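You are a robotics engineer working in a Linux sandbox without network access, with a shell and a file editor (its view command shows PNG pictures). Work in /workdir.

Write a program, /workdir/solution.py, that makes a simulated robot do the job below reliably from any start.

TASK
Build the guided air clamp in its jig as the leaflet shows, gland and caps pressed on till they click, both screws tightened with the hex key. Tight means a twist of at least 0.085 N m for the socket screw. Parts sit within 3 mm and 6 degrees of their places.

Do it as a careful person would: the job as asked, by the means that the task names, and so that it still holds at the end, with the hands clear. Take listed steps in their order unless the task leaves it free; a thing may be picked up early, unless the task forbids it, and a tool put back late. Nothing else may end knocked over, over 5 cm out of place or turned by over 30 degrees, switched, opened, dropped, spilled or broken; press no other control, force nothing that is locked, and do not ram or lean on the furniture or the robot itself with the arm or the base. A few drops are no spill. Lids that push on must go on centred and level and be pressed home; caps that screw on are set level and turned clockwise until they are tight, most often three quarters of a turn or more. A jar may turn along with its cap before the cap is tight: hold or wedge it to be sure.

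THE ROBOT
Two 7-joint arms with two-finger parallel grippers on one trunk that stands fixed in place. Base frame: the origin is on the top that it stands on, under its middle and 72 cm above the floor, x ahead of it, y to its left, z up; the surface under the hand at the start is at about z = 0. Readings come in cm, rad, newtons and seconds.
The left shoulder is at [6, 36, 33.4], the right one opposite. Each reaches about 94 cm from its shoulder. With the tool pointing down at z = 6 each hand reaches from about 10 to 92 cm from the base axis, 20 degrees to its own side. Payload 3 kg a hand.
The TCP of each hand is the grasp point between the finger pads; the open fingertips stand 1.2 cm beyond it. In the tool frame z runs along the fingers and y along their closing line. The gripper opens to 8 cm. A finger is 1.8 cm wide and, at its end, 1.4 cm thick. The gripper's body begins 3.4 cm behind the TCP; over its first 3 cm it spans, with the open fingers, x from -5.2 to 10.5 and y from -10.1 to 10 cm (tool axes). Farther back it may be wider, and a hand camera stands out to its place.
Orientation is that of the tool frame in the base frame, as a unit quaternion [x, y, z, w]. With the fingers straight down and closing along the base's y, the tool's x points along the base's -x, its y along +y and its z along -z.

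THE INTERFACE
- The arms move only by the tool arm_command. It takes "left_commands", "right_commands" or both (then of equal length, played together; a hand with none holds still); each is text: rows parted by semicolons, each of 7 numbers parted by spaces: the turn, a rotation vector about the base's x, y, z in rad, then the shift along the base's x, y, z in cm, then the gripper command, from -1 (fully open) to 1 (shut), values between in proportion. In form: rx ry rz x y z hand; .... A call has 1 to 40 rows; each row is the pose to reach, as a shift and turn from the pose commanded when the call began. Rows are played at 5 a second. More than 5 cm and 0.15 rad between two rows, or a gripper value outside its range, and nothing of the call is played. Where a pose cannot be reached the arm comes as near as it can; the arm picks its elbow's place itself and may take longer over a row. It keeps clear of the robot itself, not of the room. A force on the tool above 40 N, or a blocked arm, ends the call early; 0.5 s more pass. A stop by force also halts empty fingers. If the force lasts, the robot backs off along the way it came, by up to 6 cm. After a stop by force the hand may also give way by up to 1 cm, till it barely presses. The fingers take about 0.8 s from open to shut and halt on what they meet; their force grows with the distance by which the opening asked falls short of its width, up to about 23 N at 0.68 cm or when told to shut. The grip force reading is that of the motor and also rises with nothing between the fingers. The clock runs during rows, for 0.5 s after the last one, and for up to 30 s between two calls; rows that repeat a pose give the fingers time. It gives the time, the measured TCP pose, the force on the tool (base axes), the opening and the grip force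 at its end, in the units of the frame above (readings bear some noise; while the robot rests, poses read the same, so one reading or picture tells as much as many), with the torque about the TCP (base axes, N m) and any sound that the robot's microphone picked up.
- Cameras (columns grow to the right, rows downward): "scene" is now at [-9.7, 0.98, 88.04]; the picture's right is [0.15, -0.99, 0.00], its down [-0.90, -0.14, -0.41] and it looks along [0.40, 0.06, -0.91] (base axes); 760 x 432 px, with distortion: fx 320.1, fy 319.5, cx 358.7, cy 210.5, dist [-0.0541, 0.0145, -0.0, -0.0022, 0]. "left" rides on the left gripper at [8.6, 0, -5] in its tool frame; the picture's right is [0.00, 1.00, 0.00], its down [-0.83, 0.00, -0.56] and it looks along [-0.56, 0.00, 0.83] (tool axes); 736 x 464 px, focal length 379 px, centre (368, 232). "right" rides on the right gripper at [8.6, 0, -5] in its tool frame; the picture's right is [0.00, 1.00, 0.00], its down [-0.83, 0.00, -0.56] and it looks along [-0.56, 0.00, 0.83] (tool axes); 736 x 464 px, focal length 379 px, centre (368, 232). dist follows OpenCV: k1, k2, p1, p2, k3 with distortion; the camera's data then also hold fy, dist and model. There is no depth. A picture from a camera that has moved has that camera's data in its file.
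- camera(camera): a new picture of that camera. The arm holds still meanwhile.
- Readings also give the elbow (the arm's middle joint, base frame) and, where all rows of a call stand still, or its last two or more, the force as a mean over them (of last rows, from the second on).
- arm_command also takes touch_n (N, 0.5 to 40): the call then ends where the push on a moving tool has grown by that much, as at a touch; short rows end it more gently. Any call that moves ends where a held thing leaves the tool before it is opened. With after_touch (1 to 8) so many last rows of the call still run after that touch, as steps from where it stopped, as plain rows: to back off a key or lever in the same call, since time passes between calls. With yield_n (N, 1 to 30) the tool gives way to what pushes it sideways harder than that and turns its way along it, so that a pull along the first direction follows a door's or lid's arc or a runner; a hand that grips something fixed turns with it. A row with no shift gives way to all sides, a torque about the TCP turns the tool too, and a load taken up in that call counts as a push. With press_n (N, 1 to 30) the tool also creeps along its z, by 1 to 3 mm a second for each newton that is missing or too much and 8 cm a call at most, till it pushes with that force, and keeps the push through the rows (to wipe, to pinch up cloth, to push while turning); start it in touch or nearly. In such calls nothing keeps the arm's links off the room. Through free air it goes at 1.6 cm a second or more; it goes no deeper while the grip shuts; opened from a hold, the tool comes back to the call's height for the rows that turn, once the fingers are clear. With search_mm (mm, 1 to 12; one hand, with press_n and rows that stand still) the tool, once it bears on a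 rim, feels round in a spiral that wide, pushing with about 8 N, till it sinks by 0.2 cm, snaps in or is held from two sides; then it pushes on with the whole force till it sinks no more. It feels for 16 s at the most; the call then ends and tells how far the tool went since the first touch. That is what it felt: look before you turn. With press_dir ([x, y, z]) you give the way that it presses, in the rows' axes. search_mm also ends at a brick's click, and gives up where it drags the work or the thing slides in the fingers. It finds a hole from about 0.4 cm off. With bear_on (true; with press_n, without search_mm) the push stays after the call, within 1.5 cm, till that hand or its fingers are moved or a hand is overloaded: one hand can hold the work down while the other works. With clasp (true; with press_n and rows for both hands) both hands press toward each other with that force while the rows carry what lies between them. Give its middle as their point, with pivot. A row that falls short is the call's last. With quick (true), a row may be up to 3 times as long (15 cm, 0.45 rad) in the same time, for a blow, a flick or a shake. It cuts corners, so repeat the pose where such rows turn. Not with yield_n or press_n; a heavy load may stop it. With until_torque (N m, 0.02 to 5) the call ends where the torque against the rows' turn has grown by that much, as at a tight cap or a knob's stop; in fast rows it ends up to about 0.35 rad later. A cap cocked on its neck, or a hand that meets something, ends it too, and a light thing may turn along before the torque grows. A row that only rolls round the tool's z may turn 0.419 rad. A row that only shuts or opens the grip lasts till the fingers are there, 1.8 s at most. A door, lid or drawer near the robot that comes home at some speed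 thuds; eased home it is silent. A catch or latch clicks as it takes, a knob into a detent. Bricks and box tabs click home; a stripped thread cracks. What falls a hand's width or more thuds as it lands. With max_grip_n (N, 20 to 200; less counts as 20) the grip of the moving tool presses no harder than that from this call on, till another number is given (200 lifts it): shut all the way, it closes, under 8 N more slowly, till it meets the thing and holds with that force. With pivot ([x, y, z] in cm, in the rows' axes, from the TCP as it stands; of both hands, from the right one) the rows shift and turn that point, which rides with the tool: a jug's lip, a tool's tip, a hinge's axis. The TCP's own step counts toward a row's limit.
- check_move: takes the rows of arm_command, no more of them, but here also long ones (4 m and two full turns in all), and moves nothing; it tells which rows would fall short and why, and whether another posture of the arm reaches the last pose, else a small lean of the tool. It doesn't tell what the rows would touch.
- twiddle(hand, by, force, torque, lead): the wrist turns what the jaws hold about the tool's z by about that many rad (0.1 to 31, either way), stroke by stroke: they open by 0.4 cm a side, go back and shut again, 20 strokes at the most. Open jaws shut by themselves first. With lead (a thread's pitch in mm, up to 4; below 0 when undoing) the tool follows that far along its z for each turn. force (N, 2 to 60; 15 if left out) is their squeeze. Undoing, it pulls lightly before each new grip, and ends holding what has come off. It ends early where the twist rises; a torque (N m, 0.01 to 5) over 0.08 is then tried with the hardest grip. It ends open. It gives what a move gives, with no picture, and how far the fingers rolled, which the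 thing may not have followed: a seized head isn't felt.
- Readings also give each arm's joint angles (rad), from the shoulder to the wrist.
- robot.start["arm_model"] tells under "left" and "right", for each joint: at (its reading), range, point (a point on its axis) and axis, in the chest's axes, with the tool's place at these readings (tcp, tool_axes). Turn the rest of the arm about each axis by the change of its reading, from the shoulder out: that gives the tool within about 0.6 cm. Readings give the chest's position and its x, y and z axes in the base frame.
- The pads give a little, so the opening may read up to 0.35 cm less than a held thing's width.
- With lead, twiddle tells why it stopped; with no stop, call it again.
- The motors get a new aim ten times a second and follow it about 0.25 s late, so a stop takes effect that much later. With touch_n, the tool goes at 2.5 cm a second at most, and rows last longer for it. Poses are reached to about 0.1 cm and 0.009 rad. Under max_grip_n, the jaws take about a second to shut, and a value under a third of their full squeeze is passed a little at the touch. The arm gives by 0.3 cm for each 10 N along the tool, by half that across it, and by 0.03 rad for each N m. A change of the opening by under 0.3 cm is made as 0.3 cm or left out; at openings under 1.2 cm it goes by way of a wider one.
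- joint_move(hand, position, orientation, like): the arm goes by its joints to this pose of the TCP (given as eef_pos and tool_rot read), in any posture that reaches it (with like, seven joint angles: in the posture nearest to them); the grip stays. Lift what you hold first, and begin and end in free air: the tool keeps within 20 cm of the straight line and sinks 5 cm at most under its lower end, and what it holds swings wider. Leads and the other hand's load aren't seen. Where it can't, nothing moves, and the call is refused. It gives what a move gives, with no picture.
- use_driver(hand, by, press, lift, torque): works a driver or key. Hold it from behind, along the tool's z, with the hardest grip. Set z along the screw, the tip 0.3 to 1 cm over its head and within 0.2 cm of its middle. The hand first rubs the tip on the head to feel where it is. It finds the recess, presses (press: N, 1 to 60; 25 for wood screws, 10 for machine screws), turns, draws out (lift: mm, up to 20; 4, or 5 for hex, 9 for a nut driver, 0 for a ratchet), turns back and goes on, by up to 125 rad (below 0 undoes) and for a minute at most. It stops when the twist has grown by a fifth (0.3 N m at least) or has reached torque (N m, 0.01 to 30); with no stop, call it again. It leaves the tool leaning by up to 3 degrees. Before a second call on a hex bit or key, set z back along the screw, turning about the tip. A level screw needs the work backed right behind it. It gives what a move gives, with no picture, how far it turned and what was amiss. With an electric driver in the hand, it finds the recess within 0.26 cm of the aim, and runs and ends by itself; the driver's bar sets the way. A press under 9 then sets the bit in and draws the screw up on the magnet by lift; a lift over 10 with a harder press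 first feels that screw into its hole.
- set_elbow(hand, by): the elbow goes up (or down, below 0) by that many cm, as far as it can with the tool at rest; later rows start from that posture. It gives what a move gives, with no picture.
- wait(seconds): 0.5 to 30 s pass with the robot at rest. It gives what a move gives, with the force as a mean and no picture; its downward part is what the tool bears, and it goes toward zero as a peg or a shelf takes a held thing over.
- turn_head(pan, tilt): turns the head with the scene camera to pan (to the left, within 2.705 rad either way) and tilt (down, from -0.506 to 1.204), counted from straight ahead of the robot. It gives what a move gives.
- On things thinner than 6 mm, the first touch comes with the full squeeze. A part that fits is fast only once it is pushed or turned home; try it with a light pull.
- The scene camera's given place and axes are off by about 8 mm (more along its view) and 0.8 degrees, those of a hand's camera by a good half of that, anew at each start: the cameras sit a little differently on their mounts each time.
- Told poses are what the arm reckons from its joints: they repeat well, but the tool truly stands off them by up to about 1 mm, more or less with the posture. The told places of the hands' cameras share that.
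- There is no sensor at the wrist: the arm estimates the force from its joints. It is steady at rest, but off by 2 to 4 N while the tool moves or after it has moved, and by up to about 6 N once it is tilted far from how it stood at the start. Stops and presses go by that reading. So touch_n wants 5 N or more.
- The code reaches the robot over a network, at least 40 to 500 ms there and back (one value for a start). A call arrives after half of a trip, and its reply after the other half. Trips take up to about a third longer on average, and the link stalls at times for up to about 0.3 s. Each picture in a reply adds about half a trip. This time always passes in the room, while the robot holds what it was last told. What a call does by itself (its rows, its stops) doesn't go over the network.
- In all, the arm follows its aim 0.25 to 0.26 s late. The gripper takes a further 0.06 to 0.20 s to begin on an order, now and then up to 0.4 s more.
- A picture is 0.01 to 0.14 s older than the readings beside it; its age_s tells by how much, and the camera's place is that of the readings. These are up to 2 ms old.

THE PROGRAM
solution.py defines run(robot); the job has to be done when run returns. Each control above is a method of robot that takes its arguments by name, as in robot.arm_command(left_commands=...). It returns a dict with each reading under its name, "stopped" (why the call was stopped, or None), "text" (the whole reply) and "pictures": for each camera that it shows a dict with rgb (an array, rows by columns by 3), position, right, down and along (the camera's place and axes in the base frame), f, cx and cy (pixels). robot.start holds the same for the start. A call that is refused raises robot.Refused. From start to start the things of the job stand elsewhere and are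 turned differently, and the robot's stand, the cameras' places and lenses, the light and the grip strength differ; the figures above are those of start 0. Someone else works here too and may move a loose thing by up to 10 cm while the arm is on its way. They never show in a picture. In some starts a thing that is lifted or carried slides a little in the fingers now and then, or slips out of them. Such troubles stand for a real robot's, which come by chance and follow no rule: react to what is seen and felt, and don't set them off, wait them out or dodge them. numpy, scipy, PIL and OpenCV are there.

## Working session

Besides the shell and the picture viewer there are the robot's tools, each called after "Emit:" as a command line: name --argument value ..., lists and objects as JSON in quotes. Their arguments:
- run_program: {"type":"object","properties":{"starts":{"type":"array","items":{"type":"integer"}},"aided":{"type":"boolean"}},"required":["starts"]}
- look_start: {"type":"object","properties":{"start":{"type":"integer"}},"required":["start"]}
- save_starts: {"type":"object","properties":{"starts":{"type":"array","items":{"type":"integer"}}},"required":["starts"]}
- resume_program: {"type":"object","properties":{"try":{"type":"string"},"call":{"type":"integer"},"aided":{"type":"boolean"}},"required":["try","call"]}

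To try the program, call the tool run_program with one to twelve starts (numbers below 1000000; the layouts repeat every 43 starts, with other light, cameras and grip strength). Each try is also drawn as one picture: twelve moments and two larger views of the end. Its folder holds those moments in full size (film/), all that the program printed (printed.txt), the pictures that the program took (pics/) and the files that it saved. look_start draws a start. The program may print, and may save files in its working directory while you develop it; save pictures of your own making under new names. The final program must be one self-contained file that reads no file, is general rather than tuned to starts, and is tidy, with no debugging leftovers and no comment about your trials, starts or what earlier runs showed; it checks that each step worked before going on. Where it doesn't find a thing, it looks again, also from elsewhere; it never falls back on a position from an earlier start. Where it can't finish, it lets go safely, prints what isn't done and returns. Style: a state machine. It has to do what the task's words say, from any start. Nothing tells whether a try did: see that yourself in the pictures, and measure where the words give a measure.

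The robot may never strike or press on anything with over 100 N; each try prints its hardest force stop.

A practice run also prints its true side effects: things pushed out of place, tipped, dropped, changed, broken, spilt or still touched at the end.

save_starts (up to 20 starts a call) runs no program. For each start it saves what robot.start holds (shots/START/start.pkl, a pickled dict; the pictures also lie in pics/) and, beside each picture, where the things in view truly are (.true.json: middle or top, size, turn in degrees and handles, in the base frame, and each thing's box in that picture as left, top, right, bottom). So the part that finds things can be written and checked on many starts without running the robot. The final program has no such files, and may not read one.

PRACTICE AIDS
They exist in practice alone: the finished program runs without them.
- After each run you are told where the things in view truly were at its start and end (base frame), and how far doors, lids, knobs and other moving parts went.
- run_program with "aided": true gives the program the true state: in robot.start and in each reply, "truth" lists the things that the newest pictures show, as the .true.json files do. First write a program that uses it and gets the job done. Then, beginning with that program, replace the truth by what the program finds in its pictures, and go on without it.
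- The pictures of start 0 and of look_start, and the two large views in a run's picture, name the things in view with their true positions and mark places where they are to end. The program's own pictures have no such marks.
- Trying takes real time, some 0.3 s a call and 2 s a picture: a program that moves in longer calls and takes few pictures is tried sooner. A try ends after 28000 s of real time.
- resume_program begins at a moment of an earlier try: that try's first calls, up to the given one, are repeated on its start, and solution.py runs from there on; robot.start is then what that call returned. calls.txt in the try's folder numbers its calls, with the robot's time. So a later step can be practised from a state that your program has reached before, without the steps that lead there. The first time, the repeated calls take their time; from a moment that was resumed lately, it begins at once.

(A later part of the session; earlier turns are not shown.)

```bash
cd /workdir && cat src/j_room.py src/i_find.py
```

```text
# ---------------------------------------------------------------- the room

KIT = {"key": 1, "rod rack": 1, "bush rack": 1, "screw rack": 1, "key holder": 1, "body": 1, "block": 1, "plate": 1,
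       "seal": 1, "gland": 1, "piston": 1, "ring": 1, "cap": 3, "bush": 2, "screw": 2}
SOCKET = 0.4  # height of the holes' floors in the racks


def camera_at(eye, yaw, tilt):
    axes = tool_axes(yaw, tilt)
    return frame(np.asarray(eye) - axes @ CAMERA[:3, 3], axes)


def fit_edges(views, kind, pose, reaches=(8, 6, 4, 3, 2, 1.5), shift=0.4, lift=0.03, lean=None):
    """The pose at which a thing's edges fit the views, and the share of them that was found."""
    shape, standing = SHAPES[kind], abs(pose[2, 2]) > 0.97
    lean = lean or (1e-5 if standing else 0.03)
    spread = [shift, shift, lift, lean, lean, 1e-5 if standing and kind in ROUNDS else 0.06]
    middle = UP * shape.height / 2
    values, share, _ = align(lambda change: [(view, shape, nudge(pose, change, middle), view.pose) for view in views],
                             spread, reaches)
    return nudge(pose, values, middle), share


def calibrate(views, jig):
    """How a hand camera sits, where the jig is and how well that fits, from views of the jig from several sides."""
    def unpack(values):
        return frame(guess + values[:3], turn(values[3:6])), nudge(jig, np.r_[values[6:9], 0, 0, values[9]])

    def scene(values):
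        mount, pose = unpack(values)
        return [(view, SHAPES["jig"], pose, view.told @ mount) for view in views]

    fits = []
    for guess in np.vstack([np.zeros(3), 0.6 * np.eye(3)[::-1], -0.6 * np.eye(3)[::-1]]):
        values, share, _ = align(scene, [0.5] * 3 + [0.01] * 3 + [0.4, 0.4, 0.05, 0.015], (16, 12, 8, 6, 4, 3, 2, 2, 1.5, 1.5))
        fits.append((*unpack(values), share))
        if share > 0.78:
            break
    return max(fits, key=lambda fit: fit[2])


class Room:
    """What is known of the table and the things on it, and how the arms get about and look round."""

    def __init__(self, robot):
        self.robot = robot
        self.arms = [Arm(robot, side) for side in SIDES]
        self.active = self.arms[0]
        self.things = [Thing("mast", np.eye(4))] + [Thing("arm base", upright(*arm.chain.base[:2])) for arm in self.arms]
        self.table = None

    def all(self, kind):
        return [thing for thing in self.things if thing.kind == kind]

    def others(self, *left_out):
        return [thing for thing in self.things if thing not in left_out]

    def add(self, kind, pose):
        self.things.append(Thing(kind, pose))
        return self.things[-1]

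    # Getting about

    def gaps(self, arm, joints):
        """Room round the arm and its load in each posture."""
        balls = [HAND[::5], [(0, y, -0.8, 2.2) for y in np.linspace(-1, 1, 3) * (arm.opening / 2 + 0.5)]]
        if arm.held:
            balls.append(carried(arm.in_hand[None], cover(arm.held.shape.solids, 2, 0.3))[0])
        balls = np.concatenate([carried(arm.chain.forward(joints)[0], np.vstack(balls)), link_balls(arm.chain, joints)], 1)
        obstacles = [thing for thing in self.others(arm.held) if thing.kind not in ROBOT]
        return np.minimum(clearance(balls, obstacles, 3), (balls[..., 2] - balls[..., 3]).min(1))

    def roomy(self, arm, stops):
        """Whether the way through the postures keeps well off all things, except where it starts and ends."""
        path = np.vstack([np.linspace(start, end, 2 + int(np.abs(end - start).max() / 0.02))
                          for start, end in zip(stops, stops[1:])])
        gaps, track = self.gaps(arm, path), arm.chain.forward(path)[0][:, :3, 3]
        needs = [gaps[end] - 0.2 + 0.15 * np.linalg.norm(track - track[end], axis=1) for end in (0, -1)]
        return (gaps > np.minimum(np.minimum(*needs), 2.7)).all()

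    def go(self, arm, pose, joints):
        """Takes the lowest way with room to a pose; a way that the robot refuses is left for the next one."""
        middle = frame((36, 20 * arm.sign, 42), tool_axes(0, 0))
        for lift, detour in ((0, False), (10, False), (20, False), (20, True)):
            ends = [raised(end, np.clip(42 - end[2, 3], 0, lift)) for end in (arm.pose, pose)]
            postures = list(arm.chain.solve(ends, np.array([arm.joints, joints]), 20)[0])
            if detour:
                ends.insert(1, middle)
                postures.insert(1, arm.chain.solve([middle])[0][0])
            stops = [arm.joints] + postures + [joints]
            if not detour and not self.roomy(arm, stops):
                continue
            try:
                if ends[0][2, 3] > arm.pose[2, 3] + 1:
                    arm.move(ends[0], 4)
                for end, posture in zip(ends[1:], postures[1:]):
                    arm.glide(end, posture)
                if ends[-1][2, 3] > pose[2, 3] + 0.01:
                    arm.glide(pose, joints)
                return True
            except self.robot.Refused:
                continue
        return False

    def park(self, arm):
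        pose = frame((-26, 76 * arm.sign, 46), tool_axes(2.25 * arm.sign, 0))
        if np.linalg.norm(arm.pose[:3, 3] - pose[:3, 3]) > 3 and not self.go(arm, pose, arm.chain.solve([pose])[0][0]):
            raise Trouble("the %s arm cannot get out of the way" % arm.side)

    def travel(self, arm, pose, joints):
        for other in self.arms:
            if other is not arm:
                self.park(other)
        self.active = arm
        return self.go(arm, pose, joints)

    # Looking round

    def look_from(self, arms, poses, costs=0.0):
        """A view from the best of the tool poses that an arm can take, or None."""
        options = []
        for arm in arms if len(poses) else ():
            joints, margins = arm.chain.solve(poses)
            balls = np.concatenate([carried(np.array(poses), HAND[::5]), link_balls(arm.chain, joints)], 1)
            good = (margins > 0.15) & (self.gaps(arm, joints) > 1.5) & (clearance(balls, self.things[:3]) > 0)
            effort = costs + 0.6 * np.abs(joints - arm.joints).max(1) + 3 * (arm is not self.active)
            options += [(effort[i], arm, poses[i], joints[i]) for i in np.flatnonzero(good)]
        for _, arm, pose, joints in sorted(options, key=lambda option: option[0])[:9:3]:
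            if self.travel(arm, pose, joints):
                if arm.width < 8:
                    arm.grip(8)
                return arm.look()
        return None

    def look_at(self, point, aside=(0, 0), height=26.0):
        """A view of a point from about so high and so far aside of it, or None."""
        wish = np.r_[point[:2] + aside, height]
        shifts = [np.zeros(3)] + [turn(UP * k * np.pi / 3) @ (reach, 0, 0) for reach in (6, 13) for k in range(6)]
        poses, costs = [], []
        for shift, lift, yaw, tilt in itertools.product(shifts, (0, 9), np.arange(8) * np.pi / 4, (0.1, 0.4, 0.75)):
            pose = camera_at(wish + shift + UP * lift, yaw, tilt)
            x, y, z = apply(inverse(pose @ CAMERA), point)
            if abs(x) < 0.55 * z and -0.33 * z < y < 0.12 * z:
                poses.append(pose)
                costs.append(0.3 * (np.linalg.norm(shift) + lift))
        return self.look_from(sorted(self.arms, key=lambda arm: arm is not self.active), poses, np.array(costs))

    def screen(self, view, *left_out):
        """Tells the view what may hide a thing."""
        view.screens = [(thing.shape.solids, thing.pose) for thing in self.others(*left_out) if thing.shape.height < 15
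                        and np.linalg.norm(thing.pose[:2, 3] - left_out[0].pose[:2, 3]) < 14]
        return view

    def finder(self, kind, views, *left_out):
        return Finder(kind, views, self.others(*left_out), self.table)

    def overview(self, height):
        views = []
        for arm in self.arms:
            for x, y, yaw, tilt in ((44, 14, 0, 30), (44, 50, 0, 30), (24, 54, 40, 38), (18, 12, -40, 30)):
                pose = camera_at((x, y * arm.sign, height), np.radians(yaw * arm.sign), np.radians(tilt))
                if self.travel(arm, pose, arm.chain.solve([pose])[0][0]):
                    views.append(arm.look())
        return views

    def views_of_jig(self, arm, jig):
        bearing = np.arctan2(*(jig.middle - arm.chain.base)[1::-1])
        views = []
        for yaw, tilt, x, y in ((0, 35, 0, 7), (0, 5, 0, -6), (60, 35, -3, -7), (-70, 30, 3, 6), (-150, 35, 0, -5), (-150, 5, 0, 6)):
            poses, costs = [], []
            for more, height in itertools.product((0, -20, 20, -45, 45, -80, 80), (19, 25)):
                heading = bearing + np.radians(yaw * arm.sign + more)
                camera = frame(UP * height, tool_axes(heading, np.radians(tilt))) @ CAMERA
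                aim = jig.middle + turn(UP * heading) @ (x, y, 0)
                poses.append(camera_at(aim + camera[:3, 2] * (camera[2, 3] - aim[2]) / camera[2, 2], heading, np.radians(tilt)))
                costs.append(abs(more) / 10 + (height - 19) / 2)
            views.append(self.look_from([arm], poses, np.array(costs)))
        return [view for view in views if view]

    def levels(self, kind, point):
        """Heights that a thing near a point may rest at."""
        if kind not in ROLLS:
            return [0.0]
        near = [thing for thing in self.things if thing.standing and thing.shape.height < 10
                and np.hypot(*(thing.middle - point)[:2]) < thing.shape.radius + 20]
        tops = [thing.pose[2, 3] + centre[2] + half[2] for thing in near for _, centre, half in thing.shape.solids
                if half[0] > 1.1]
        return sorted({0.0} | {round(top, 1) for top in tops})

    def examine(self, kind, point):
        """The pose of a thing near a point, from three close views; None if it is not there."""
        bearing = np.arctan2(*((36, 0) - point[:2])[::-1])
        views = [self.look_at(point, turn(UP * (bearing + angle))[:2, 0] * 9) for angle in (-2, 0, 2)]
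        views = [view for view in views if view]
        return self.identify(kind, views, point) if views else None

    def identify(self, kind, views, point):
        finder, rolls = self.finder(kind, views), ROLLS.get(kind, (0,))
        matches = finder.search(rolls, self.levels(kind, point), point, 9)
        if kind == "key":
            matches += finder.search((0,), (SOCKET,), point, 9)
        matches = [match for match in distinct(matches) if match[0] > 0.25][:6]
        leans = [None] * len(matches)
        if kind in ROLLS:
            matches += [finder.climb(pose, 0.5, range(6)) for _, pose in matches[:3]]
            leans += [0.06] * 3
        results = []
        for (score, pose), lean in zip(matches, leans):
            for view in views:
                self.screen(view, Thing(kind, pose))
            pose, share = fit_edges(views, kind, pose, (5, 4, 3, 2, 1.5), 0.2, 0.2 if lean else 0.03, lean)
            score = finder.score(pose)
            if score > 0.4 and score + share > 0.95:
                results.append((score + share - 0.12 * bool(lean), pose))
        return max(results, key=lambda result: result[0])[1] if results else None

    def seek(self, kind, near, views=(), looks=24):
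        """Looks for a thing, first near a point and then wherever the table has been seen least."""
        outline = self.table[:, :2].astype(np.float32)
        spots = np.array([(x, y, 0.0) for x in range(-2, 72, 4) for y in range(-90, 91, 4)
                          if cv2.pointPolygonTest(outline, (x, y), False) > 0])
        spots = spots[clearance(np.c_[spots, np.zeros(len(spots))][:, None], self.things) > -1.5]
        seen, checked, views = np.linalg.norm(spots - near, axis=1) / 40, [], list(views)
        for _ in range(looks):
            if not views:
                target = spots[seen.argmin()]
                seen[np.linalg.norm(spots - target, axis=1) < 7] += 1
                views = [view for view in [self.look_at(target, height=34)] if view]
            for view in views:
                pixels = view.project(spots)
                shown = np.flatnonzero(view.inside(pixels, 30))
                columns, rows = pixels[shown].astype(int).T
                seen[shown[unexplained(view, self.things, self.table)[rows, columns] != UNSEEN]] += 0.7
            matches = self.finder(kind, views).search(ROLLS.get(kind, (0,)), self.levels(kind, near))
            if kind == "key":
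                matches += self.finder(kind, views).search((0,), (SOCKET,))
            for score, pose in distinct(matches)[:4]:
                point = Thing(kind, pose).middle
                if score > 0.33 and all(np.hypot(*(point - other)[:2]) > 4 for other in checked):
                    checked.append(point)
                    pose = self.examine(kind, point)
                    if pose is not None:
                        return self.add(kind, pose)
            views = []
        return None

    def take_stock(self, views):
        """Enters the things that the views show clearly; returns the kinds that are left."""
        missing = [kind for kind, count in KIT.items() for _ in range(count - len(self.all(kind)))]
        for least in (0.75, 0.62, 0.55):
            for kind in list(missing):
                matches = self.finder(kind, views).search(levels=(SOCKET,) if kind == "key" else (0.0,))
                if not matches or matches[0][0] < least:
                    continue
                score, pose = matches[0]
                rivals = [other for other in set(missing) if other != kind and PAINTS[other][0] == PAINTS[kind][0]]
                if all(match[0] < score for other in rivals if other != "key"
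                       for match in self.finder(other, views).search(near=pose[:3, 3], reach=3)):
                    missing.remove(kind)
                    self.settle(self.add(kind, pose), views)
        return missing

    def settle(self, thing, views):
        """Fits a thing's edges in the views that show most of it; the body's outline does not tell its front."""
        def shown(view):
            distance = np.linalg.norm(view.pose[:3, 3] - thing.middle)
            return trace(self.screen(view, thing), thing.shape, thing.pose)[2].sum() / distance ** 0.5

        views = sorted(views, key=shown)[-3:]
        starts = [thing.pose]
        if thing.kind == "body":
            finder = self.finder("body", views, thing)
            starts += [finder.climb(spun(thing.pose, k * np.pi / 2), 0.7, (0, 1, 5))[1] for k in (1, 2, 3)]
        pose, share = max((fit_edges(views, thing.kind, start, (5, 4, 3, 2), 0.25) for start in starts), key=lambda fit: fit[1])
        if share > 0.5 or thing.kind == "body":
            thing.pose = pose

    def gone(self, view, things):
        """The loose things in whose place the view shows the bare table."""
        result = []
        for thing in things:
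            if not (thing.kind == "rod" and thing.standing) and view.inside(view.project(thing.middle), 20):
                hulls = painted(thing.kind, thing.pose)
                if (colours(view)[fill(view.size, outlines(view, hulls, thing.pose))] == TABLE).mean() > 0.7:
                    result.append(thing)
        return result


# ---------------------------------------------------------- finding things

UNSEEN, TABLE, GREY, CREAM, BLUE, GREEN, RED, ORANGE, BRONZE, YELLOW = range(10)
# Logarithms of red over green and of blue over green, counted from the table's.
HUES = [(TABLE, 0, 0), (TABLE, 0.04, -0.1), (GREY, -0.17, 0.21), (GREY, -0.09, 0.12), (CREAM, -0.12, 0.055),
        (CREAM, -0.09, 0.015), (BLUE, -0.55, 0.62), (GREEN, -0.7, -0.38), (RED, 0.75, 0.08), (ORANGE, 0.42, -0.4),
        (ORANGE, 0.54, -0.7), (BRONZE, 0.1, -0.42), (BRONZE, 0.25, -0.65), (YELLOW, 0.02, -1.0)]
PAINTS = {"jig": [BLUE], "body": [GREY], "block": [GREY, BLUE], "plate": [RED], "seal": [GREEN], "gland": [GREY],
          "piston": [GREY], "ring": [ORANGE], "cap": [YELLOW], "bush": [BRONZE], "screw": [GREY], "rod": [GREY],
          "key": [ORANGE], "leaflet": [GREY, CREAM], "rod rack": [CREAM], "bush rack": [CREAM], "screw rack": [CREAM],
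          "key holder": [CREAM]}


def colours(view):
    """The colour class of each pixel."""
    if view.labels is not None:
        return view.labels
    logs = np.log(view.smooth + 6)
    values = np.dstack([logs[..., 0] - logs[..., 1], logs[..., 2] - logs[..., 1], logs.mean(2)])
    sample = values[::4, ::4].reshape(-1, 3)
    brown = (np.abs(sample[:, :2] - (0.19, -0.2)) < 0.12).all(1)
    values -= np.median(sample[brown], 0) if brown.sum() > 200 else (0.19, -0.2, np.median(sample[:, 2]))
    gaps = [(values[..., 0] - a) ** 2 + (values[..., 1] - b) ** 2 for _, a, b in HUES]
    labels = np.array([hue[0] for hue in HUES], np.uint8)[np.argmin(gaps, 0)]
    labels[(values[..., 2] < -0.75) & np.isin(labels, (TABLE, CREAM))] = GREY
    view.labels = labels
    return labels


def outlines(view, corner_sets, pose):
    """The polygon that each convex solid covers in the picture."""
    polygons = []
    to_camera = inverse(view.pose) @ pose
    for corners in corner_sets:
        local = apply(to_camera, corners)
        ahead = local[:, 2] > 2
        if ahead.any() and not ahead.all():
            front, back = local[ahead][:, None], local[~ahead][None]
            cuts = front + (back - front) * (front[..., 2:] - 2) / (front[..., 2:] - back[..., 2:])
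            local = np.vstack([local[ahead], cuts.reshape(-1, 3)])
        if ahead.any():
            pixels = local[:, :2] / local[:, 2:] * view.focal + view.centre
            polygons.append(cv2.convexHull(pixels.astype(np.float32))[:, 0])
    return polygons


def fill(size, polygons, origin=(0, 0), grow=0):
    mask = np.zeros(tuple(size[::-1]), np.uint8)
    for polygon in polygons:
        points = np.round((polygon - origin) * 8).astype(np.int32)
        cv2.fillConvexPoly(mask, points, 1, cv2.LINE_8, 3)
        if grow:
            cv2.polylines(mask, [points], True, 1, 2 * grow, cv2.LINE_8, 3)
    return mask.view(bool)


def table_outline(views):
    """The corners of the largest stretch of table that the views show."""
    grid = np.stack(np.meshgrid(np.arange(-20, 100, 0.5), np.arange(-100, 100, 0.5), 0.0), -1)[:, :, 0]
    brown = np.zeros(grid.shape[:2], np.uint8)
    for view in views:
        brown |= cv2.remap(colours(view), view.project(grid).astype(np.float32), None, cv2.INTER_NEAREST) == TABLE
    _, parts, stats, _ = cv2.connectedComponentsWithStats(cv2.morphologyEx(brown, cv2.MORPH_OPEN, np.ones((7, 7), np.uint8)))
    points = grid[parts == 1 + stats[1:, cv2.CC_STAT_AREA].argmax()]
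    return points[cv2.convexHull(points[:, :2].astype(np.float32), returnPoints=False)[:, 0]]


def unexplained(view, things, table):
    """The view's colour classes on the table, without the fingers and the known things."""
    labels = colours(view) * fill(view.size, outlines(view, [table], np.eye(4)))
    fingers = [solid_corners(solid) for solid in finger_solids(view.opening)]
    fingers += [solid_corners(box(0, side * (view.opening / 2 + 2.2), 2.4, 2.6, -5, -2)) for side in (-1, 1)]
    labels[fill(view.size, outlines(view, fingers, view.tool), grow=8)] = UNSEEN
    for thing in things:
        small = thing.shape.height < 15 and thing.kind in PAINTS
        mask = fill(view.size, outlines(view, thing.shape.hulls, thing.pose), grow=3 if small else 6)
        if small:
            paints = PAINTS[thing.kind]
            blends = [GREY, CREAM] + [colour for colour in (ORANGE, BRONZE) if paints[0] >= RED]
            mask[mask] = np.isin(labels[mask], paints + blends)
        labels[mask] = UNSEEN
    return labels


def painted(kind, pose):
    """The solids that show a thing's colour; upright chrome mirrors the table."""
    corners = SHAPES[kind].hulls
    if kind in ("piston", "rod"):
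        return corners if pose[2, 2] < 0.7 else corners[:1]
    return corners[:2] if kind == "key" else corners[:1] if PAINTS[kind] == [CREAM] else corners


class Finder:
    """Matches the silhouette of one kind of thing with the pixels of its colour in some views."""

    def __init__(self, kind, views, things, table):
        self.kind, self.shape, self.things, self.layers = kind, SHAPES[kind], things, []
        for view in views:
            labels = unexplained(view, things, table)
            own = np.isin(labels, PAINTS[kind]).view(np.uint8)
            own = cv2.morphologyEx(own, cv2.MORPH_OPEN, np.ones((3, 3), np.uint8)).view(bool)
            against = labels == TABLE if kind == "leaflet" else labels != UNSEEN
            self.layers.append((view, own, own | against))
        self.total = sum(np.count_nonzero(own) for _, own, _ in self.layers) + 1

    def tally(self, pose):
        """Pixels of its colour in the silhouette, pixels seen there, those just outside, and its area."""
        counts = np.zeros(4)
        for view, own, seen in self.layers:
            polygons = outlines(view, painted(self.kind, pose), pose)
            if not polygons:
                continue
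            grow = max(2, round(0.6 * view.focal / np.linalg.norm(view.pose[:3, 3] - pose[:3, 3])))
            points = np.vstack(polygons)
            low = np.clip(points.min(0) - grow, 0, view.size).astype(int)
            high = np.clip(points.max(0) + grow + 2, 0, view.size).astype(int)
            if (high > low).all():
                window = np.s_[low[1]:high[1], low[0]:high[0]]
                inner, outer = fill(high - low, polygons, low), fill(high - low, polygons, low, grow)
                hits = np.count_nonzero(own[window] & inner)
                counts[:3] += hits, np.count_nonzero(seen[window] & inner), np.count_nonzero(own[window] & outer) - hits
                counts[3] = max(counts[3], cv2.contourArea(max(polygons, key=cv2.contourArea)))
        return counts

    def score(self, pose):
        hits, seen, outside, area = self.tally(pose)
        if self.kind == "leaflet":
            return hits / (3 * (seen - hits) + self.total)
        return hits / (max(seen, 0.7 * area) + outside + 10)

    def climb(self, pose, step, freedoms):
        """The best match near a pose; freedoms 0 to 2 are shifts along the base's axes, 3 to 5 turns about them."""
        best, middle = self.score(pose), UP * self.shape.height / 2
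        lever = max(self.shape.radius, self.shape.height / 2 * (pose[2, 2] < 0.7), 1.5)
        moves = np.eye(6)[list(freedoms)] / (1, 1, 1, lever, lever, lever)
        while step > 0.08 and best > 0:
            before = best
            for move in np.vstack([moves, -moves]):
                trial = nudge(pose, move * step, middle)
                score = self.score(trial)
                if score > best:
                    best, pose = score, trial
            if best == before:
                step /= 2
        return best, pose

    def rays(self):
        """Views and pixels at the middles of patches of the thing's colour."""
        for view, own, _ in self.layers:
            scale = view.focal / view.pose[2, 3]
            girth = min(self.shape.solids[0][2][:2]) * scale
            count, _, stats, middles = cv2.connectedComponentsWithStats(own.view(np.uint8))
            for area, middle in zip(stats[1:, cv2.CC_STAT_AREA], middles[1:]):
                if 0.6 * girth ** 2 < area < 25 * (scale * max(self.shape.radius, self.shape.height / 2)) ** 2:
                    yield view, middle

    def search(self, rolls=(0,), levels=(0,), near=None, reach=25):
        """Matches (score, pose) all over the views, the best first."""
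        found, rays = [], list(self.rays())
        for roll in rolls:
            rest = resting(self.kind, roll)
            centre = apply(rest, np.vstack(painted(self.kind, rest))).mean(0)
            turns = self.kind not in ROUNDS or roll % 180 != 0
            yaws = np.arange(0, np.pi * (1 + (self.kind == "body" or roll % 180 != 0)), np.pi / 8) if turns else [0]
            starts, seeds = [], []
            for view, pixel in rays:
                for level in levels:
                    seed = view.on_level(pixel, level + centre[2])
                    if (near is None or np.hypot(*(seed - near)[:2]) < reach) \
                            and (len(levels) == 1 or abs(floor_at(seed, self.things) - level) < 0.2) \
                            and all(np.linalg.norm(seed - other) > 0.7 for other in seeds):
                        seeds.append(seed)
                        poses = [upright(*seed[:2], level, yaw) @ shifted(rest, -centre * (1, 1, 0)) for yaw in yaws]
                        starts += sorted(((self.score(pose), pose) for pose in poses), key=lambda match: -match[0])[:2]
            starts.sort(key=lambda match: -match[0])
            found += [self.climb(pose, 0.7, (0, 1, 5)[:2 + turns]) for _, pose in starts[:6]]
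        return sorted(found, key=lambda match: -match[0])


def distinct(matches):
    """The matches, the best first, without those that repeat a better one."""
    kept = []
    for score, pose in sorted(matches, key=lambda match: -match[0]):
        if all(np.abs(pose[:3, 2:] - other[:3, 2:]).max() > 0.25 for _, other in kept):
            kept.append((score, pose))
    return kept


def find_leaflet(views, things, table):
    """The leaflet is by far the largest pale thing on the table; it faces the robot."""
    finder = Finder("leaflet", views, things, table)
    starts = [upright(x, y, 0, -np.pi / 2) for x in range(40, 80, 6) for y in range(-40, 41, 10)]
    return finder.climb(max(starts, key=finder.score), 3.0, (0, 1, 5))
```

```bash
cd /workdir && cat src/g_plan.py src/h_arm.py src/d_parts.py
```

```text
class Site:
    """Two opposite faces to hold a part by: their distance, the heights and the length that they span,
    and the fingertips' height on the standing part. Lengthwise faces lie across the part's x."""

    def __init__(self, width, foot, top, tip, length=0.0, y=0.0, lengthwise=False, shifts=(0, -0.4, 0.4),
                 tilts=range(-20, 61, 10), spare=False, cost=0.0):
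        self.width, self.foot, self.top, self.tip, self.length, self.y = width, foot, top, tip, length, y
        self.lengthwise, self.shifts, self.tilts, self.spare, self.cost = lengthwise, shifts, tilts, spare, cost
        along = np.linspace(-length / 2, length / 2, 1 + int(length / 0.3))
        self.points = np.array([((0, y + u, z) if lengthwise else (u, y, z)) for u in along
                                for z in np.arange(foot + 0.025, top, 0.05)])


SITES = {
    "body": [Site(4, 3.2, 6, 3.7, 8.8, y=1.3, shifts=(0, -1.2, 1.2))],
    "piston": [Site(1, 1.3, 8.2, 6.4), Site(2.42, 0, 1.3, 0.15, spare=True)],
    "ring": [Site(2.3, 0, 0.95, 0.28)],
    "gland": [Site(3.3, 0.9, 1.8, 1.02)],
    "bush": [Site(2.13, 1.6, 2.5, 1.72)],
    "rod": [Site(1, 0, 8.2, 6.5)],
    "plate": [Site(3, 0, 1.2, 0.15, 8.8, shifts=(0, -1.5, 1.5))],
    "cap": [Site(1.8, 0, 1.27, 0.18)],
    "seal": [Site(7.97, 0, 0.66, 0.08, 2.36, lengthwise=True, shifts=(0.25,), tilts=range(20, 46, 5)),
             Site(2.36, 0, 0.66, 0.1, 7.97, spare=True)],
    "block": [Site(3.45, 1.8, 3, 1.92, lengthwise=True), Site(2.4, 0, 1.8, 0.4, 8, spare=True)],
    "screw": [Site(1, 3.2, 3.8, 2.75)],
    "key": [Site(1.92, 12.3, 14.05, 12.25, 6.3, shifts=(0,), tilts=(0,)),
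            Site(6.32, 12.3, 14.05, 12.25, 1.9, lengthwise=True, shifts=(0,), tilts=(0,), cost=4),
            Site(0.55, 6.5, 10.4, 7.4, lengthwise=True, shifts=(), cost=4)],
}
FOLDS = {"body": 1, "plate": 2, "seal": 2, "block": 2, "key": 2}
ROBOT = ("mast", "arm base")
ROUND = 24
HOVER = 18.0


class Grip:
    """The tool's pose in a part's frame."""

    def __init__(self, site, tool, cost, opening, spare):
        self.width, self.tool, self.cost, self.spare = site.width, tool, cost, spare
        self.opening = min(8.0, opening)
        self.fingers = cover(finger_solids(self.opening), 0.5, 0.05)


def spun(pose, angle):
    return pose @ upright(0, 0, 0, angle)


def grips_on(thing, floor, spare=False):
    """Grips with a level closing line on the part as it lies. Spare ones are only good for moving it: they may be
    far from its middle or askew. Fingers that are no wider than the part do not come off it on the bare table."""
    pose, grips = thing.pose, []
    for site in SITES[thing.kind]:
        closing = pose[:3, 0 if site.lengthwise else 1]
        if abs(closing[2]) > 0.3 or (site.width > 7 if spare else site.spare):
            continue
        spots, tilts, tips = [(shift, 0) for shift in site.shifts], site.tilts, [pose[2, 3] + site.tip]
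        middle = apply(pose, (0, site.y, max((site.foot + site.top) / 2, site.tip + 0.6 * (site.top > 8))))
        if spare or not thing.standing:
            spots, tilts = [(shift, 0) for shift in (0, -0.35, 0.35, -0.7, 0.7)], range(-50, 71, 10 - 5 * spare)
            tips.append(tips[0] + 0.25)
        if spare and site.length > 3:
            spots = [(shift, 0) for shift in np.linspace(-1, 1, 9) * (site.length / 2 - 0.1)]
            spots += [(0, skew) for skew in (-0.8, -0.45, 0.45, 0.8) if site.top < 2]
        if not thing.standing:
            tips = {max(floor + 0.1, middle[2] - depth) for depth in (0.5, 0.9)}
        bearing = np.arctan2(-closing[0], closing[1])
        yaws = (bearing, bearing + np.pi)[:1 + (thing.kind == "body" or not thing.standing)]
        for yaw, tilt, (shift, skew), tip in itertools.product(yaws, np.radians(tilts), spots, tips):
            height = tip + 1.2 * np.cos(tilt) + 0.9 * abs(np.sin(tilt))
            tool = frame((middle[0] + shift * np.cos(yaw), middle[1] + shift * np.sin(yaw), height),
                         tool_axes(yaw + skew, tilt))
            span = site.width / np.cos(skew) + 3 * abs(np.tan(skew))
            points = apply(inverse(tool) @ pose, site.points)
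            points = points[(np.abs(points[:, 0]) < 0.88) & (np.abs(points[:, 2] - 0.28) < 0.92)]
            held = np.linalg.norm(np.ptp(points, axis=0)) + 0.05 if len(points) else 0
            shut = carried(tool[None], cover(finger_solids(span + 0.3), 0.5, 0.05))
            if held > (0.33 if spare else 0.42) and clearance(shut, [thing])[0] > 0:
                cost = site.cost + 1.2 * abs(shift) + 10 * abs(skew) + abs(tilt - 0.4)
                cost += 3 * max(0, 0.7 - held) + 2 * (tip - min(tips))
                grips += [Grip(site, inverse(pose) @ tool, cost + extra, span + play, spare)
                          for play, extra in ((0.9, 0), (0.45, 1))[:1 + spare]]
    return grips


class Stance:
    """One way for an arm to have a part, at a given pose of the part, in a grip."""

    def __init__(self, arm, grip, part, above, cost, cramped):
        self.arm, self.grip, self.part, self.above, self.cost, self.cramped = arm, grip, part, above, cost, cramped
        self.tool = part @ grip.tool
        self.hover = hover_over(self.tool, grip)


def hover_over(tool, grip):
    """The tool raised till the hand and the part are clear of everything but the leaflet."""
    return raised(tool, max(6.0, HOVER + max(2.5, grip.tool[2, 3]) - tool[2, 3]))


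def stances(arms, kind, parts, grips, others):
    """All ways, sorted by cost, to reach straight down to a part at one of the poses.

    The robot keeps clear of itself, so a way that may come too near it only costs more."""
    free, parts = [], np.array(parts)
    body = [thing for thing in others if thing.kind in ROBOT]
    things = [thing for thing in others if thing.kind not in ROBOT]
    for grip in grips:
        tools = parts @ grip.tool
        if tools[0, 2, 2] > -0.3:
            continue
        hand, fingers = carried(tools, HAND), carried(tools, grip.fingers)
        gaps = np.minimum(clearance(hand, things), (hand[..., 2] - hand[..., 3]).min(1) + 0.2 * grip.spare)
        gaps = np.minimum(gaps, clearance(hand[:1], [Thing(kind, parts[0])]))
        gaps[(clearance(fingers, things, 0.1) <= 0) | (fingers[..., 2].min(1) < 0.03)] = 0
        good = gaps > 0
        if good.any():
            gaps = np.minimum(gaps[good], clearance(fingers[good] + (0, 0, 0.5, 0), things))
            nears = 3 * np.minimum(clearance(hand[good], body), clearance(fingers[good], body) + 0.5)
            free += [(grip, part, gap, near) for part, gap, near in zip(parts[good], gaps, nears) if near > -3]
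    found = []
    for arm in arms if free else ():
        tools = np.array([part @ grip.tool for grip, part, _, _ in free])
        joints, margins = arm.chain.solve(tools)
        good = [i for i in np.flatnonzero(margins > 0.03) if not arm.shuns(tools[i])]
        if not good:
            continue
        midway, middle = arm.chain.solve([raised(tools[i], 8) for i in good], joints[good], 12)
        above, upper = arm.chain.solve([hover_over(tools[i], free[i][0]) for i in good], midway, 12)
        margins = np.min([margins[good], middle, upper], 0)
        links, raised_links = link_balls(arm.chain, joints[good]), link_balls(arm.chain, above)
        shoulder = np.linalg.norm(raised_links[..., :3] - arm.chain.base * (1, -1, 1), axis=2) - raised_links[..., 3]
        own = np.minimum(clearance(links, body, 3.0), shoulder.min(1) - 11.5)
        blind = clearance(carried(tools[good], SIGHT), things) < 0
        for i, posture, margin, space, near, hid in zip(good, above, margins, clearance(links, things, 3.0), own, blind):
            grip, part, gap, near = *free[i][:3], min(near, free[i][3])
            if margin >= 0 and gap > 0 and space > 0 and near > -3:
                cost = 3 * max(0, 1 - gap / 0.6) ** 2 + 3 * max(0, 1 - margin / 0.5) ** 2
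                cost += (1 - space / 3) ** 2 + 2 * (1 - near / 3) ** 2 + 1.5 * hid
                cramped = margin < 0.08 or near < 0
                found.append(Stance(arm, grip, part, posture, cost + 4 * cramped, cramped))
    return sorted(found, key=lambda stance: stance.cost)


class Plan:
    """A pick and a place with the same arm and grip; seated tells a place in the work from one on the table."""

    def __init__(self, thing, pick, place, seated):
        self.thing, self.pick, self.place, self.seated = thing, pick, place, seated
        self.arm, self.grip = pick.arm, pick.grip
        self.cramped = pick.cramped or place.cramped
        self.cost = pick.cost + place.cost + pick.grip.cost + 0.15 * np.abs(pick.above - place.above).max()


def ways_to_put(kind, sideways):
    """Poses of a part put down over the origin: standing, let go just above the table, or on its side."""
    poses = [] if kind == "key" else [np.eye(4), frame(UP * 0.35)]
    if sideways and ROLLS[kind][-1]:
        rest = resting(kind, ROLLS[kind][-1])
        rest = shifted(rest, Thing(kind, rest).middle * (-1, -1, 0))
        poses += [spun(rest, angle + np.pi / 2 * (kind in ROUNDS)) for angle in (0, np.pi)]
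    return poses


class Planner:
    def __init__(self, room):
        self.arms, self.things, self.table, self.others = room.arms, room.things, room.table, room.others

    def picks(self, thing, spare=False):
        others = self.others(thing)
        if thing.kind in ROUNDS and not thing.standing:
            thing.pose = spun(thing.pose, np.arctan2(thing.pose[2, 1], thing.pose[2, 0]))
        floor = 0 if thing.standing else floor_at(thing.middle, others)
        folds = FOLDS.get(thing.kind, ROUND) if thing.standing else 1
        parts = [spun(thing.pose, 2 * np.pi * k / folds) for k in range(folds)]
        return stances(self.arms, thing.kind, parts, grips_on(thing, floor, spare), others)

    def pair(self, thing, picks, parts, seated):
        """The cheapest plan from one of the picks to one of the part's poses."""
        groups = {}
        grips = list({pick.grip: None for pick in sorted(picks, key=lambda pick: pick.cost + pick.grip.cost)})
        for first in range(0, len(grips), 30):
            arms = [arm for arm in self.arms if any(pick.arm is arm for pick in picks)]
            for place in stances(arms, thing.kind, parts, grips[first:first + 30], self.others(thing)):
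                groups.setdefault((place.arm, place.grip), []).append(place)
            plans = [Plan(thing, pick, place, seated) for pick in picks
                     for place in groups.get((pick.arm, pick.grip), [])[:8]]
            if plans:
                return min(plans, key=lambda plan: plan.cost)
        return None

    def direct(self, thing, seat):
        folds = FOLDS.get(thing.kind, ROUND)
        return self.pair(thing, self.picks(thing), [spun(seat, 2 * np.pi * k / folds) for k in range(folds)], True)

    def free_spots(self, thing, size, arm):
        """A few places on the table with room all round, well apart, the near ones first."""
        spots = np.array([(x, y, 0.0) for x in range(16, 60, 2) for y in range(-70, 71, 2)])
        outline = self.table[:, :2].astype(np.float32)
        spots = spots[[cv2.pointPolygonTest(outline, tuple(spot[:2]), True) > 9 for spot in spots]]
        others = self.others(thing)
        low = clearance(np.c_[spots, np.full(len(spots), size)][:, None], others, 4)
        high = clearance(np.c_[spots + UP * 12, np.full(len(spots), 5)][:, None], others, 7)
        reach = np.linalg.norm(spots[:, :2] - arm.chain.base[:2], axis=1)
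        costs = 0.03 * np.linalg.norm(spots - thing.pose[:3, 3], axis=1) + 0.08 * np.maximum(np.abs(reach - 40) - 10, 0)
        chosen = []
        for i in np.argsort(costs - low - 0.5 * high):
            if len(chosen) < 3 and low[i] > 1 and all(np.linalg.norm(spots[i] - other) > 10 for other in chosen):
                chosen.append(spots[i])
        return chosen

    @staticmethod
    def supposing(thing, pose, question):
        """The answer to a question if the thing were at a pose."""
        true, thing.pose = thing.pose, pose
        answer = question()
        thing.pose = true
        return answer

    def aside(self, thing, useful=lambda plan: True, sideways=True):
        """A plan that puts the part on a free spot, in a way that proves useful with the part there."""
        picks = self.picks(thing, spare=True)
        for rest, arm in itertools.product(ways_to_put(thing.kind, sideways), {pick.arm: None for pick in picks}):
            lying = rest[2, 2] < 0.9
            for x, y, _ in self.free_spots(thing, max(thing.shape.radius, lying * thing.shape.height / 2), arm):
                parts = [upright(x, y, 0, yaw) @ rest for yaw in np.arange(12) * np.pi / 6]
                for _ in range(4 if lying or thing.kind not in ROUNDS else 1):
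                    plan = self.pair(thing, [pick for pick in picks if pick.arm is arm], parts, False)
                    if not plan:
                        break
                    if self.supposing(thing, plan.place.part, lambda: useful(plan)):
                        return plan
                    parts = [part for part in parts if np.abs(part - plan.place.part)[:3, :3].max() > 0.6]
                    if not parts:
                        break
        return None

    def way(self, wanted, seat):
        """A plan that seats one of the wanted parts or, where that is safer, first puts it down elsewhere."""
        def leads_on(plan):
            onward = plan.cost < limit and self.direct(plan.thing, seat)
            if onward:
                return plan.cost + onward.cost < limit
            return not (best or plan.thing.standing) and self.aside(plan.thing, sideways=False)

        best = min(filter(None, (self.direct(thing, seat) for thing in wanted)), key=lambda plan: plan.cost, default=None)
        limit = best.cost - 1 if best else np.inf
        for thing in wanted if not best or best.cramped else ():
            if thing.kind != "key" or not thing.standing:
                plan = self.aside(thing, leads_on, sideways=not (best or thing.standing and thing.kind not in ROUNDS))
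                if plan:
                    return plan
        return best

    def toward(self, wanted, seat):
        """The next plan on the way to seating one of the wanted parts; it may move a part that is in the way."""
        loose = [thing for thing in self.others(*wanted) if thing.kind in SITES and not thing.fitted]
        space = carried(seat[None], cover(wanted[0].shape.solids, 0.8, 0.3))
        for thing in loose:
            if clearance(space, [thing])[0] < 0:
                return self.aside(thing)
        plan = self.way(wanted, seat)
        for other in loose:
            near = min(np.hypot(*(other.middle - pose[:3, 3])[:2]) for pose in [seat] + [thing.pose for thing in wanted])
            if not plan and near < 15 and other.kind not in ("rod", "key") \
                    and self.supposing(other, frame((0, 0, -50)), lambda: self.way(wanted, seat)):
                plan = self.aside(other, lambda _: self.way(wanted, seat), sideways=False)
        return plan


# ------------------------------------------------------------------ motion

class Trouble(Exception):
    """A step cannot go on as planned."""


class Dropped(Trouble):
    """The part has left the fingers."""


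def between(start, goal, shares):
    spin = turn_vector(goal[:3, :3] @ start[:3, :3].T)
    return [frame(start[:3, 3] + share * (goal[:3, 3] - start[:3, 3]), turn(share * spin) @ start[:3, :3])
            for share in shares]


class Arm:
    def __init__(self, robot, side):
        self.robot, self.side = robot, side
        self.sign = 1 if side == "left" else -1
        start = robot.start
        self.chain = Chain(start["arm_model"][side], frame(start["chest position"], np.array(start["chest axes"]).T))
        self.mount = np.eye(4)  # how the camera truly sits, from where it is told to be
        self.width = 8.0
        self.held, self.in_hand = None, None
        self.shunned, self.sounds = [], []
        self.read(start)

    def read(self, reply):
        self.pose = frame(reply[self.side + "_eef_pos"], Rotation.from_quat(reply[self.side + "_tool_rot"]).as_matrix())
        self.joints = np.array(reply[self.side + "_joint angles"])
        self.opening = reply[self.side + "_gripper_width"]
        self.twist = reply[self.side + "_ft_torque"][2]
        self.stopped = reply["stopped"] or ""
        self.sounds.append(str(reply.get("heard", "")))
        if self.held and ("left the tool" in self.stopped or self.opening < 0.25):
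            raise Dropped("the %s slipped out" % self.held.kind)

    @property
    def load(self):
        """Pose of the held part."""
        return self.pose @ self.in_hand

    @property
    def free_turn(self):
        """How far the wrist can still turn anticlockwise, seen from above."""
        chain = self.chain
        return (self.joints[6] - chain.low[6] if chain.mirror > 0 else chain.high[6] - self.joints[6]) - 0.2

    def holding_at(self, pose):
        """The tool pose that puts the held part at a pose."""
        return pose @ inverse(self.in_hand)

    def shuns(self, pose):
        """Whether the pose is like one that the arm has failed at."""
        return any(np.linalg.norm(pose[:3, 3] - other[:3, 3]) < 2.5 and np.trace(pose[:3, :3] @ other[:3, :3].T) > 2.95
                   for other in self.shunned)

    def rows(self, poses):
        rows = [np.r_[turn_vector(pose[:3, :3] @ self.pose[:3, :3].T), pose[:3, 3] - self.pose[:3, 3], 1 - self.width / 4]
                for pose in poses]
        return {self.side + "_commands": ";".join(" ".join("%.4f" % value for value in row) for row in rows)}

    def reaches(self, goal):
        return "would fall short" not in self.robot.check_move(**self.rows(between(self.pose, goal, (0.3, 0.6, 0.8, 1))))["text"]

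    def play(self, poses, **options):
        """Moves through the poses; tells whether nothing stopped the move."""
        self.read(self.robot.arm_command(**self.rows(poses), **options))
        return not self.stopped

    def move(self, goal, step=3.0, **options):
        """A straight move that starts and ends gently."""
        spin = np.linalg.norm(turn_vector(goal[:3, :3] @ self.pose[:3, :3].T))
        count = int(np.clip(np.ceil(1.5 * max(np.linalg.norm(goal[:3, 3] - self.pose[:3, 3]) / step, spin / 0.12)), 1, 39))
        shares = np.arange(1, count + 1) / count
        return self.play(between(self.pose, goal, shares ** 2 * (3 - 2 * shares)) + [goal], **options)

    def feel(self, goal, touch=6.0, step=0.12):
        """A slow straight move that ends at a touch."""
        count = int(np.clip(np.ceil(np.linalg.norm(goal[:3, 3] - self.pose[:3, 3]) / step), 1, 40))
        return self.play(between(self.pose, goal, np.arange(1, count + 1) / count), touch_n=touch)

    def press(self, force, rows=10, **options):
        self.play([self.pose] * rows, press_n=force, press_dir=[0, 0, -1], **options)

    def rise(self, height):
        return self.move(raised(self.pose, height))

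    def grip(self, width):
        self.width = float(np.clip(width, 0, 8))
        self.play([self.pose] * 3)

    def swing(self, pose, joints):
        self.read(self.robot.joint_move(hand=self.side, position=pose[:3, 3].tolist(), like=joints.tolist(),
                                        orientation=Rotation.from_matrix(pose[:3, :3]).as_quat().tolist()))
        if self.stopped:
            raise Trouble("the %s arm was stopped on its way" % self.side)

    def glide(self, pose, joints):
        """Follows the straight line in joint space, in pieces that are nearly straight for the tool too."""
        for pieces in (1, 2, 3, 4):
            path = np.linspace(self.joints, joints, 8 * pieces + 1)
            tools = self.chain.forward(path)[0]
            tracks = [tools[8 * k:8 * k + 9, :3, 3] for k in range(pieces)]
            if all(np.linalg.norm(track - np.linspace(track[0], track[-1], 9), axis=1).max() < 16
                   and track[:, 2].min() > track[::8, 2].min() - 4 for track in tracks):
                break
        for k in range(8, 8 * pieces, 8):
            self.swing(tools[k], path[k])
        self.swing(pose, joints)

    def look(self):
        return View(self.robot.camera(camera=self.side)["pictures"][self.side], self.mount, self.opening, self.side)


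# ------------------------------------------------------------------- parts
# Sizes are in cm. A part's frame has its origin under its middle and x along its length.

CAMERA = frame((8.62, 0, -5.01), turn(turn_vector([[0, -0.8269, -0.5624], [1, 0, 0], [0, -0.5624, 0.8269]])))


def holes(places, y, diameter, z):
    return [circle(x, y, diameter, z) for x in places]


def rack(length, width, height, places, bore):
    feet = [box(side * (length / 2 + 1), 0, 2, 2.36, 0, 0.4) for side in (-1, 1)]
    return Shape([box(0, 0, length, width, 0, height)] + feet, holes(places, 0, bore, height))


SHAPES = {
    "jig": Shape([disc(i * 5.91, j * 4, 0.97, 1.97, 2.35) for i in (-1, 1) for j in (-1, 1)],
                 rectangle(0, 0, 13.93, 10.33, 1.97) + rectangle(0, -0.3, 9.01, 6.79, 1.97),
                 [box(i * 5.75, 0, 2.45, 10.35, 0, 1.97) for i in (-1, 1)]
                 + [box(0, 4.14, 13.95, 2.07, 0, 1.97), box(0, -4.44, 13.95, 1.47, 0, 1.97), box(0, 0, 13.95, 10.35, 0, 0.8)]),
    "body": Shape([box(0, 1.3, 8.8, 4, 0, 6), box(0, -2, 8.8, 2.6, 0, 2.1)]
                  + [disc(x, -2, 0.57, 2.1, 2.95) for x in (-1.2, 1.2)],
                  holes([0], 1.3, 2.48, 6) + holes([-3, 3], 1.3, 1.58, 6) + holes([-3, 3], -2, 0.68, 2.1)),
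    "piston": Shape([disc(0, 0, 2.42, 0, 1.3), disc(0, 0, 1, 1.3, 8.2), disc(0, 0, 0.68, 8.2, 10.4)]),
    "ring": Shape([disc(0, 0, 2.3, 0, 0.95)], holes([0], 0, 1.1, 0.95)),
    "gland": Shape([disc(0, 0, 3.3, 0.9, 1.8), disc(0, 0, 2.4, 0, 0.9)], holes([0], 0, 1.16, 1.8)),
    "bush": Shape([disc(0, 0, 2.13, 1.6, 2.5), disc(0, 0, 1.48, 0, 1.6)], holes([0], 0, 1.2, 2.5)),
    "rod": Shape([disc(0, 0, 1, 0, 8.2), disc(0, 0, 0.68, 8.2, 10.4)]),
    "plate": Shape([box(0, 0, 8.8, 3, 0, 1.2)], holes([-3, 0, 3], 0, 0.82, 1.2)),
    "cap": Shape([disc(0, 0, 1.8, 0, 1.27)], holes([0], 0, 1.44, 1.5) + holes([0], 0, 0.75, 0),
                 [disc(0, 0, 1.4, 1.27, 1.5)]),
    "seal": Shape([box(0, 0, 7.97, 2.36, 0, 0.66)], holes([-3, -1.2, 1.2, 3], 0, 0.7, 0.66)),
    "block": Shape([box(0, 0, 8, 2.4, 0, 1.8)] + [disc(x, 0, 1.25, 1.8, 3) for x in (-1.1, 1.1)],
                   holes([-3, 3], 0, 0.7, 1.8)),
    "screw": Shape([disc(0, 0, 1, 3.2, 3.8), disc(0, 0, 0.58, 0, 3.2)]),
    "key": Shape([box(0, 0, 6.11, 1.71, 12.35, 14.05), disc(0, 0, 0.55, 0, 10.55)], holes([0], 0, 1, 10.55),
                 [disc(0, 0, 1, 10.55, 12.35)],
                 [solid_corners(box(0, 0, 6.11, 1.71, 12.35, 14.05)),
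                  np.vstack([circle(0, 0, 1.55, 12.35)[0], circle(0, 0, 1, 10.55)[0]]),
                  solid_corners(disc(0, 0, 0.55, 0, 10.55))], rounding=0.5),
    "rod rack": rack(9.58, 3.18, 2.98, [-3, 3], 1.2),
    "bush rack": rack(8.38, 3.18, 2.3, [-2.6, 2.6], 1.69),
    "screw rack": rack(7.18, 2.78, 2.18, [-2.2, 2.2], 0.6),
    "key holder": rack(3.58, 3.18, 4.98, [0], 0.6),
    "leaflet": Shape([], [], [box(0, 0, 42.5, 19.7 - 19 * step / 20, 0, 26.6 * (step + 1) / 20) for step in range(20)],
                     [np.vstack([solid_corners(box(0, 0, 42, 19.2, 0, 0)), solid_corners(box(0, 0, 42, 1, 0, 26.5))])]),
    "mast": Shape([], [], [disc(0, 0, 12, 0, 6), box(1, 0, 14.4, 9, 0, 12), box(-5, 0, 13, 8, 0, 90)],
                  [solid_corners(solid) for solid in (disc(0, 0, 11, 0, 6), box(0, 0, 13.4, 7, 4, 12), box(-5, 0, 13, 8, 0, 90))]),
    "arm base": Shape([], [], [disc(0, 0, 20.4, 0, 45), box(-6.5, 0, 14, 19.5, 0, 2.5)],
                      [solid_corners(solid) for solid in (disc(0, 0, 14.6, 0, 40), box(-6.5, 0, 14, 19.5, 0, 2))]),
}
ROUNDS = ("piston", "ring", "gland", "bush", "rod", "cap", "screw")

# How a part can come to rest: its roll about its own x, in degrees. The last is its steadiest way to lie.
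ROLLS = {"body": (0, 180, -90, 90), "piston": (0, 95.5), "ring": (0, 90), "gland": (0, 180, 63, 90),
         "bush": (0, 180, 90, 78.5), "rod": (0, 90), "plate": (0, 90), "cap": (0, 180, 90), "seal": (0,),
         "block": (0, 180, 90), "screw": (0, 180, 86.3), "key": (87,)}
```

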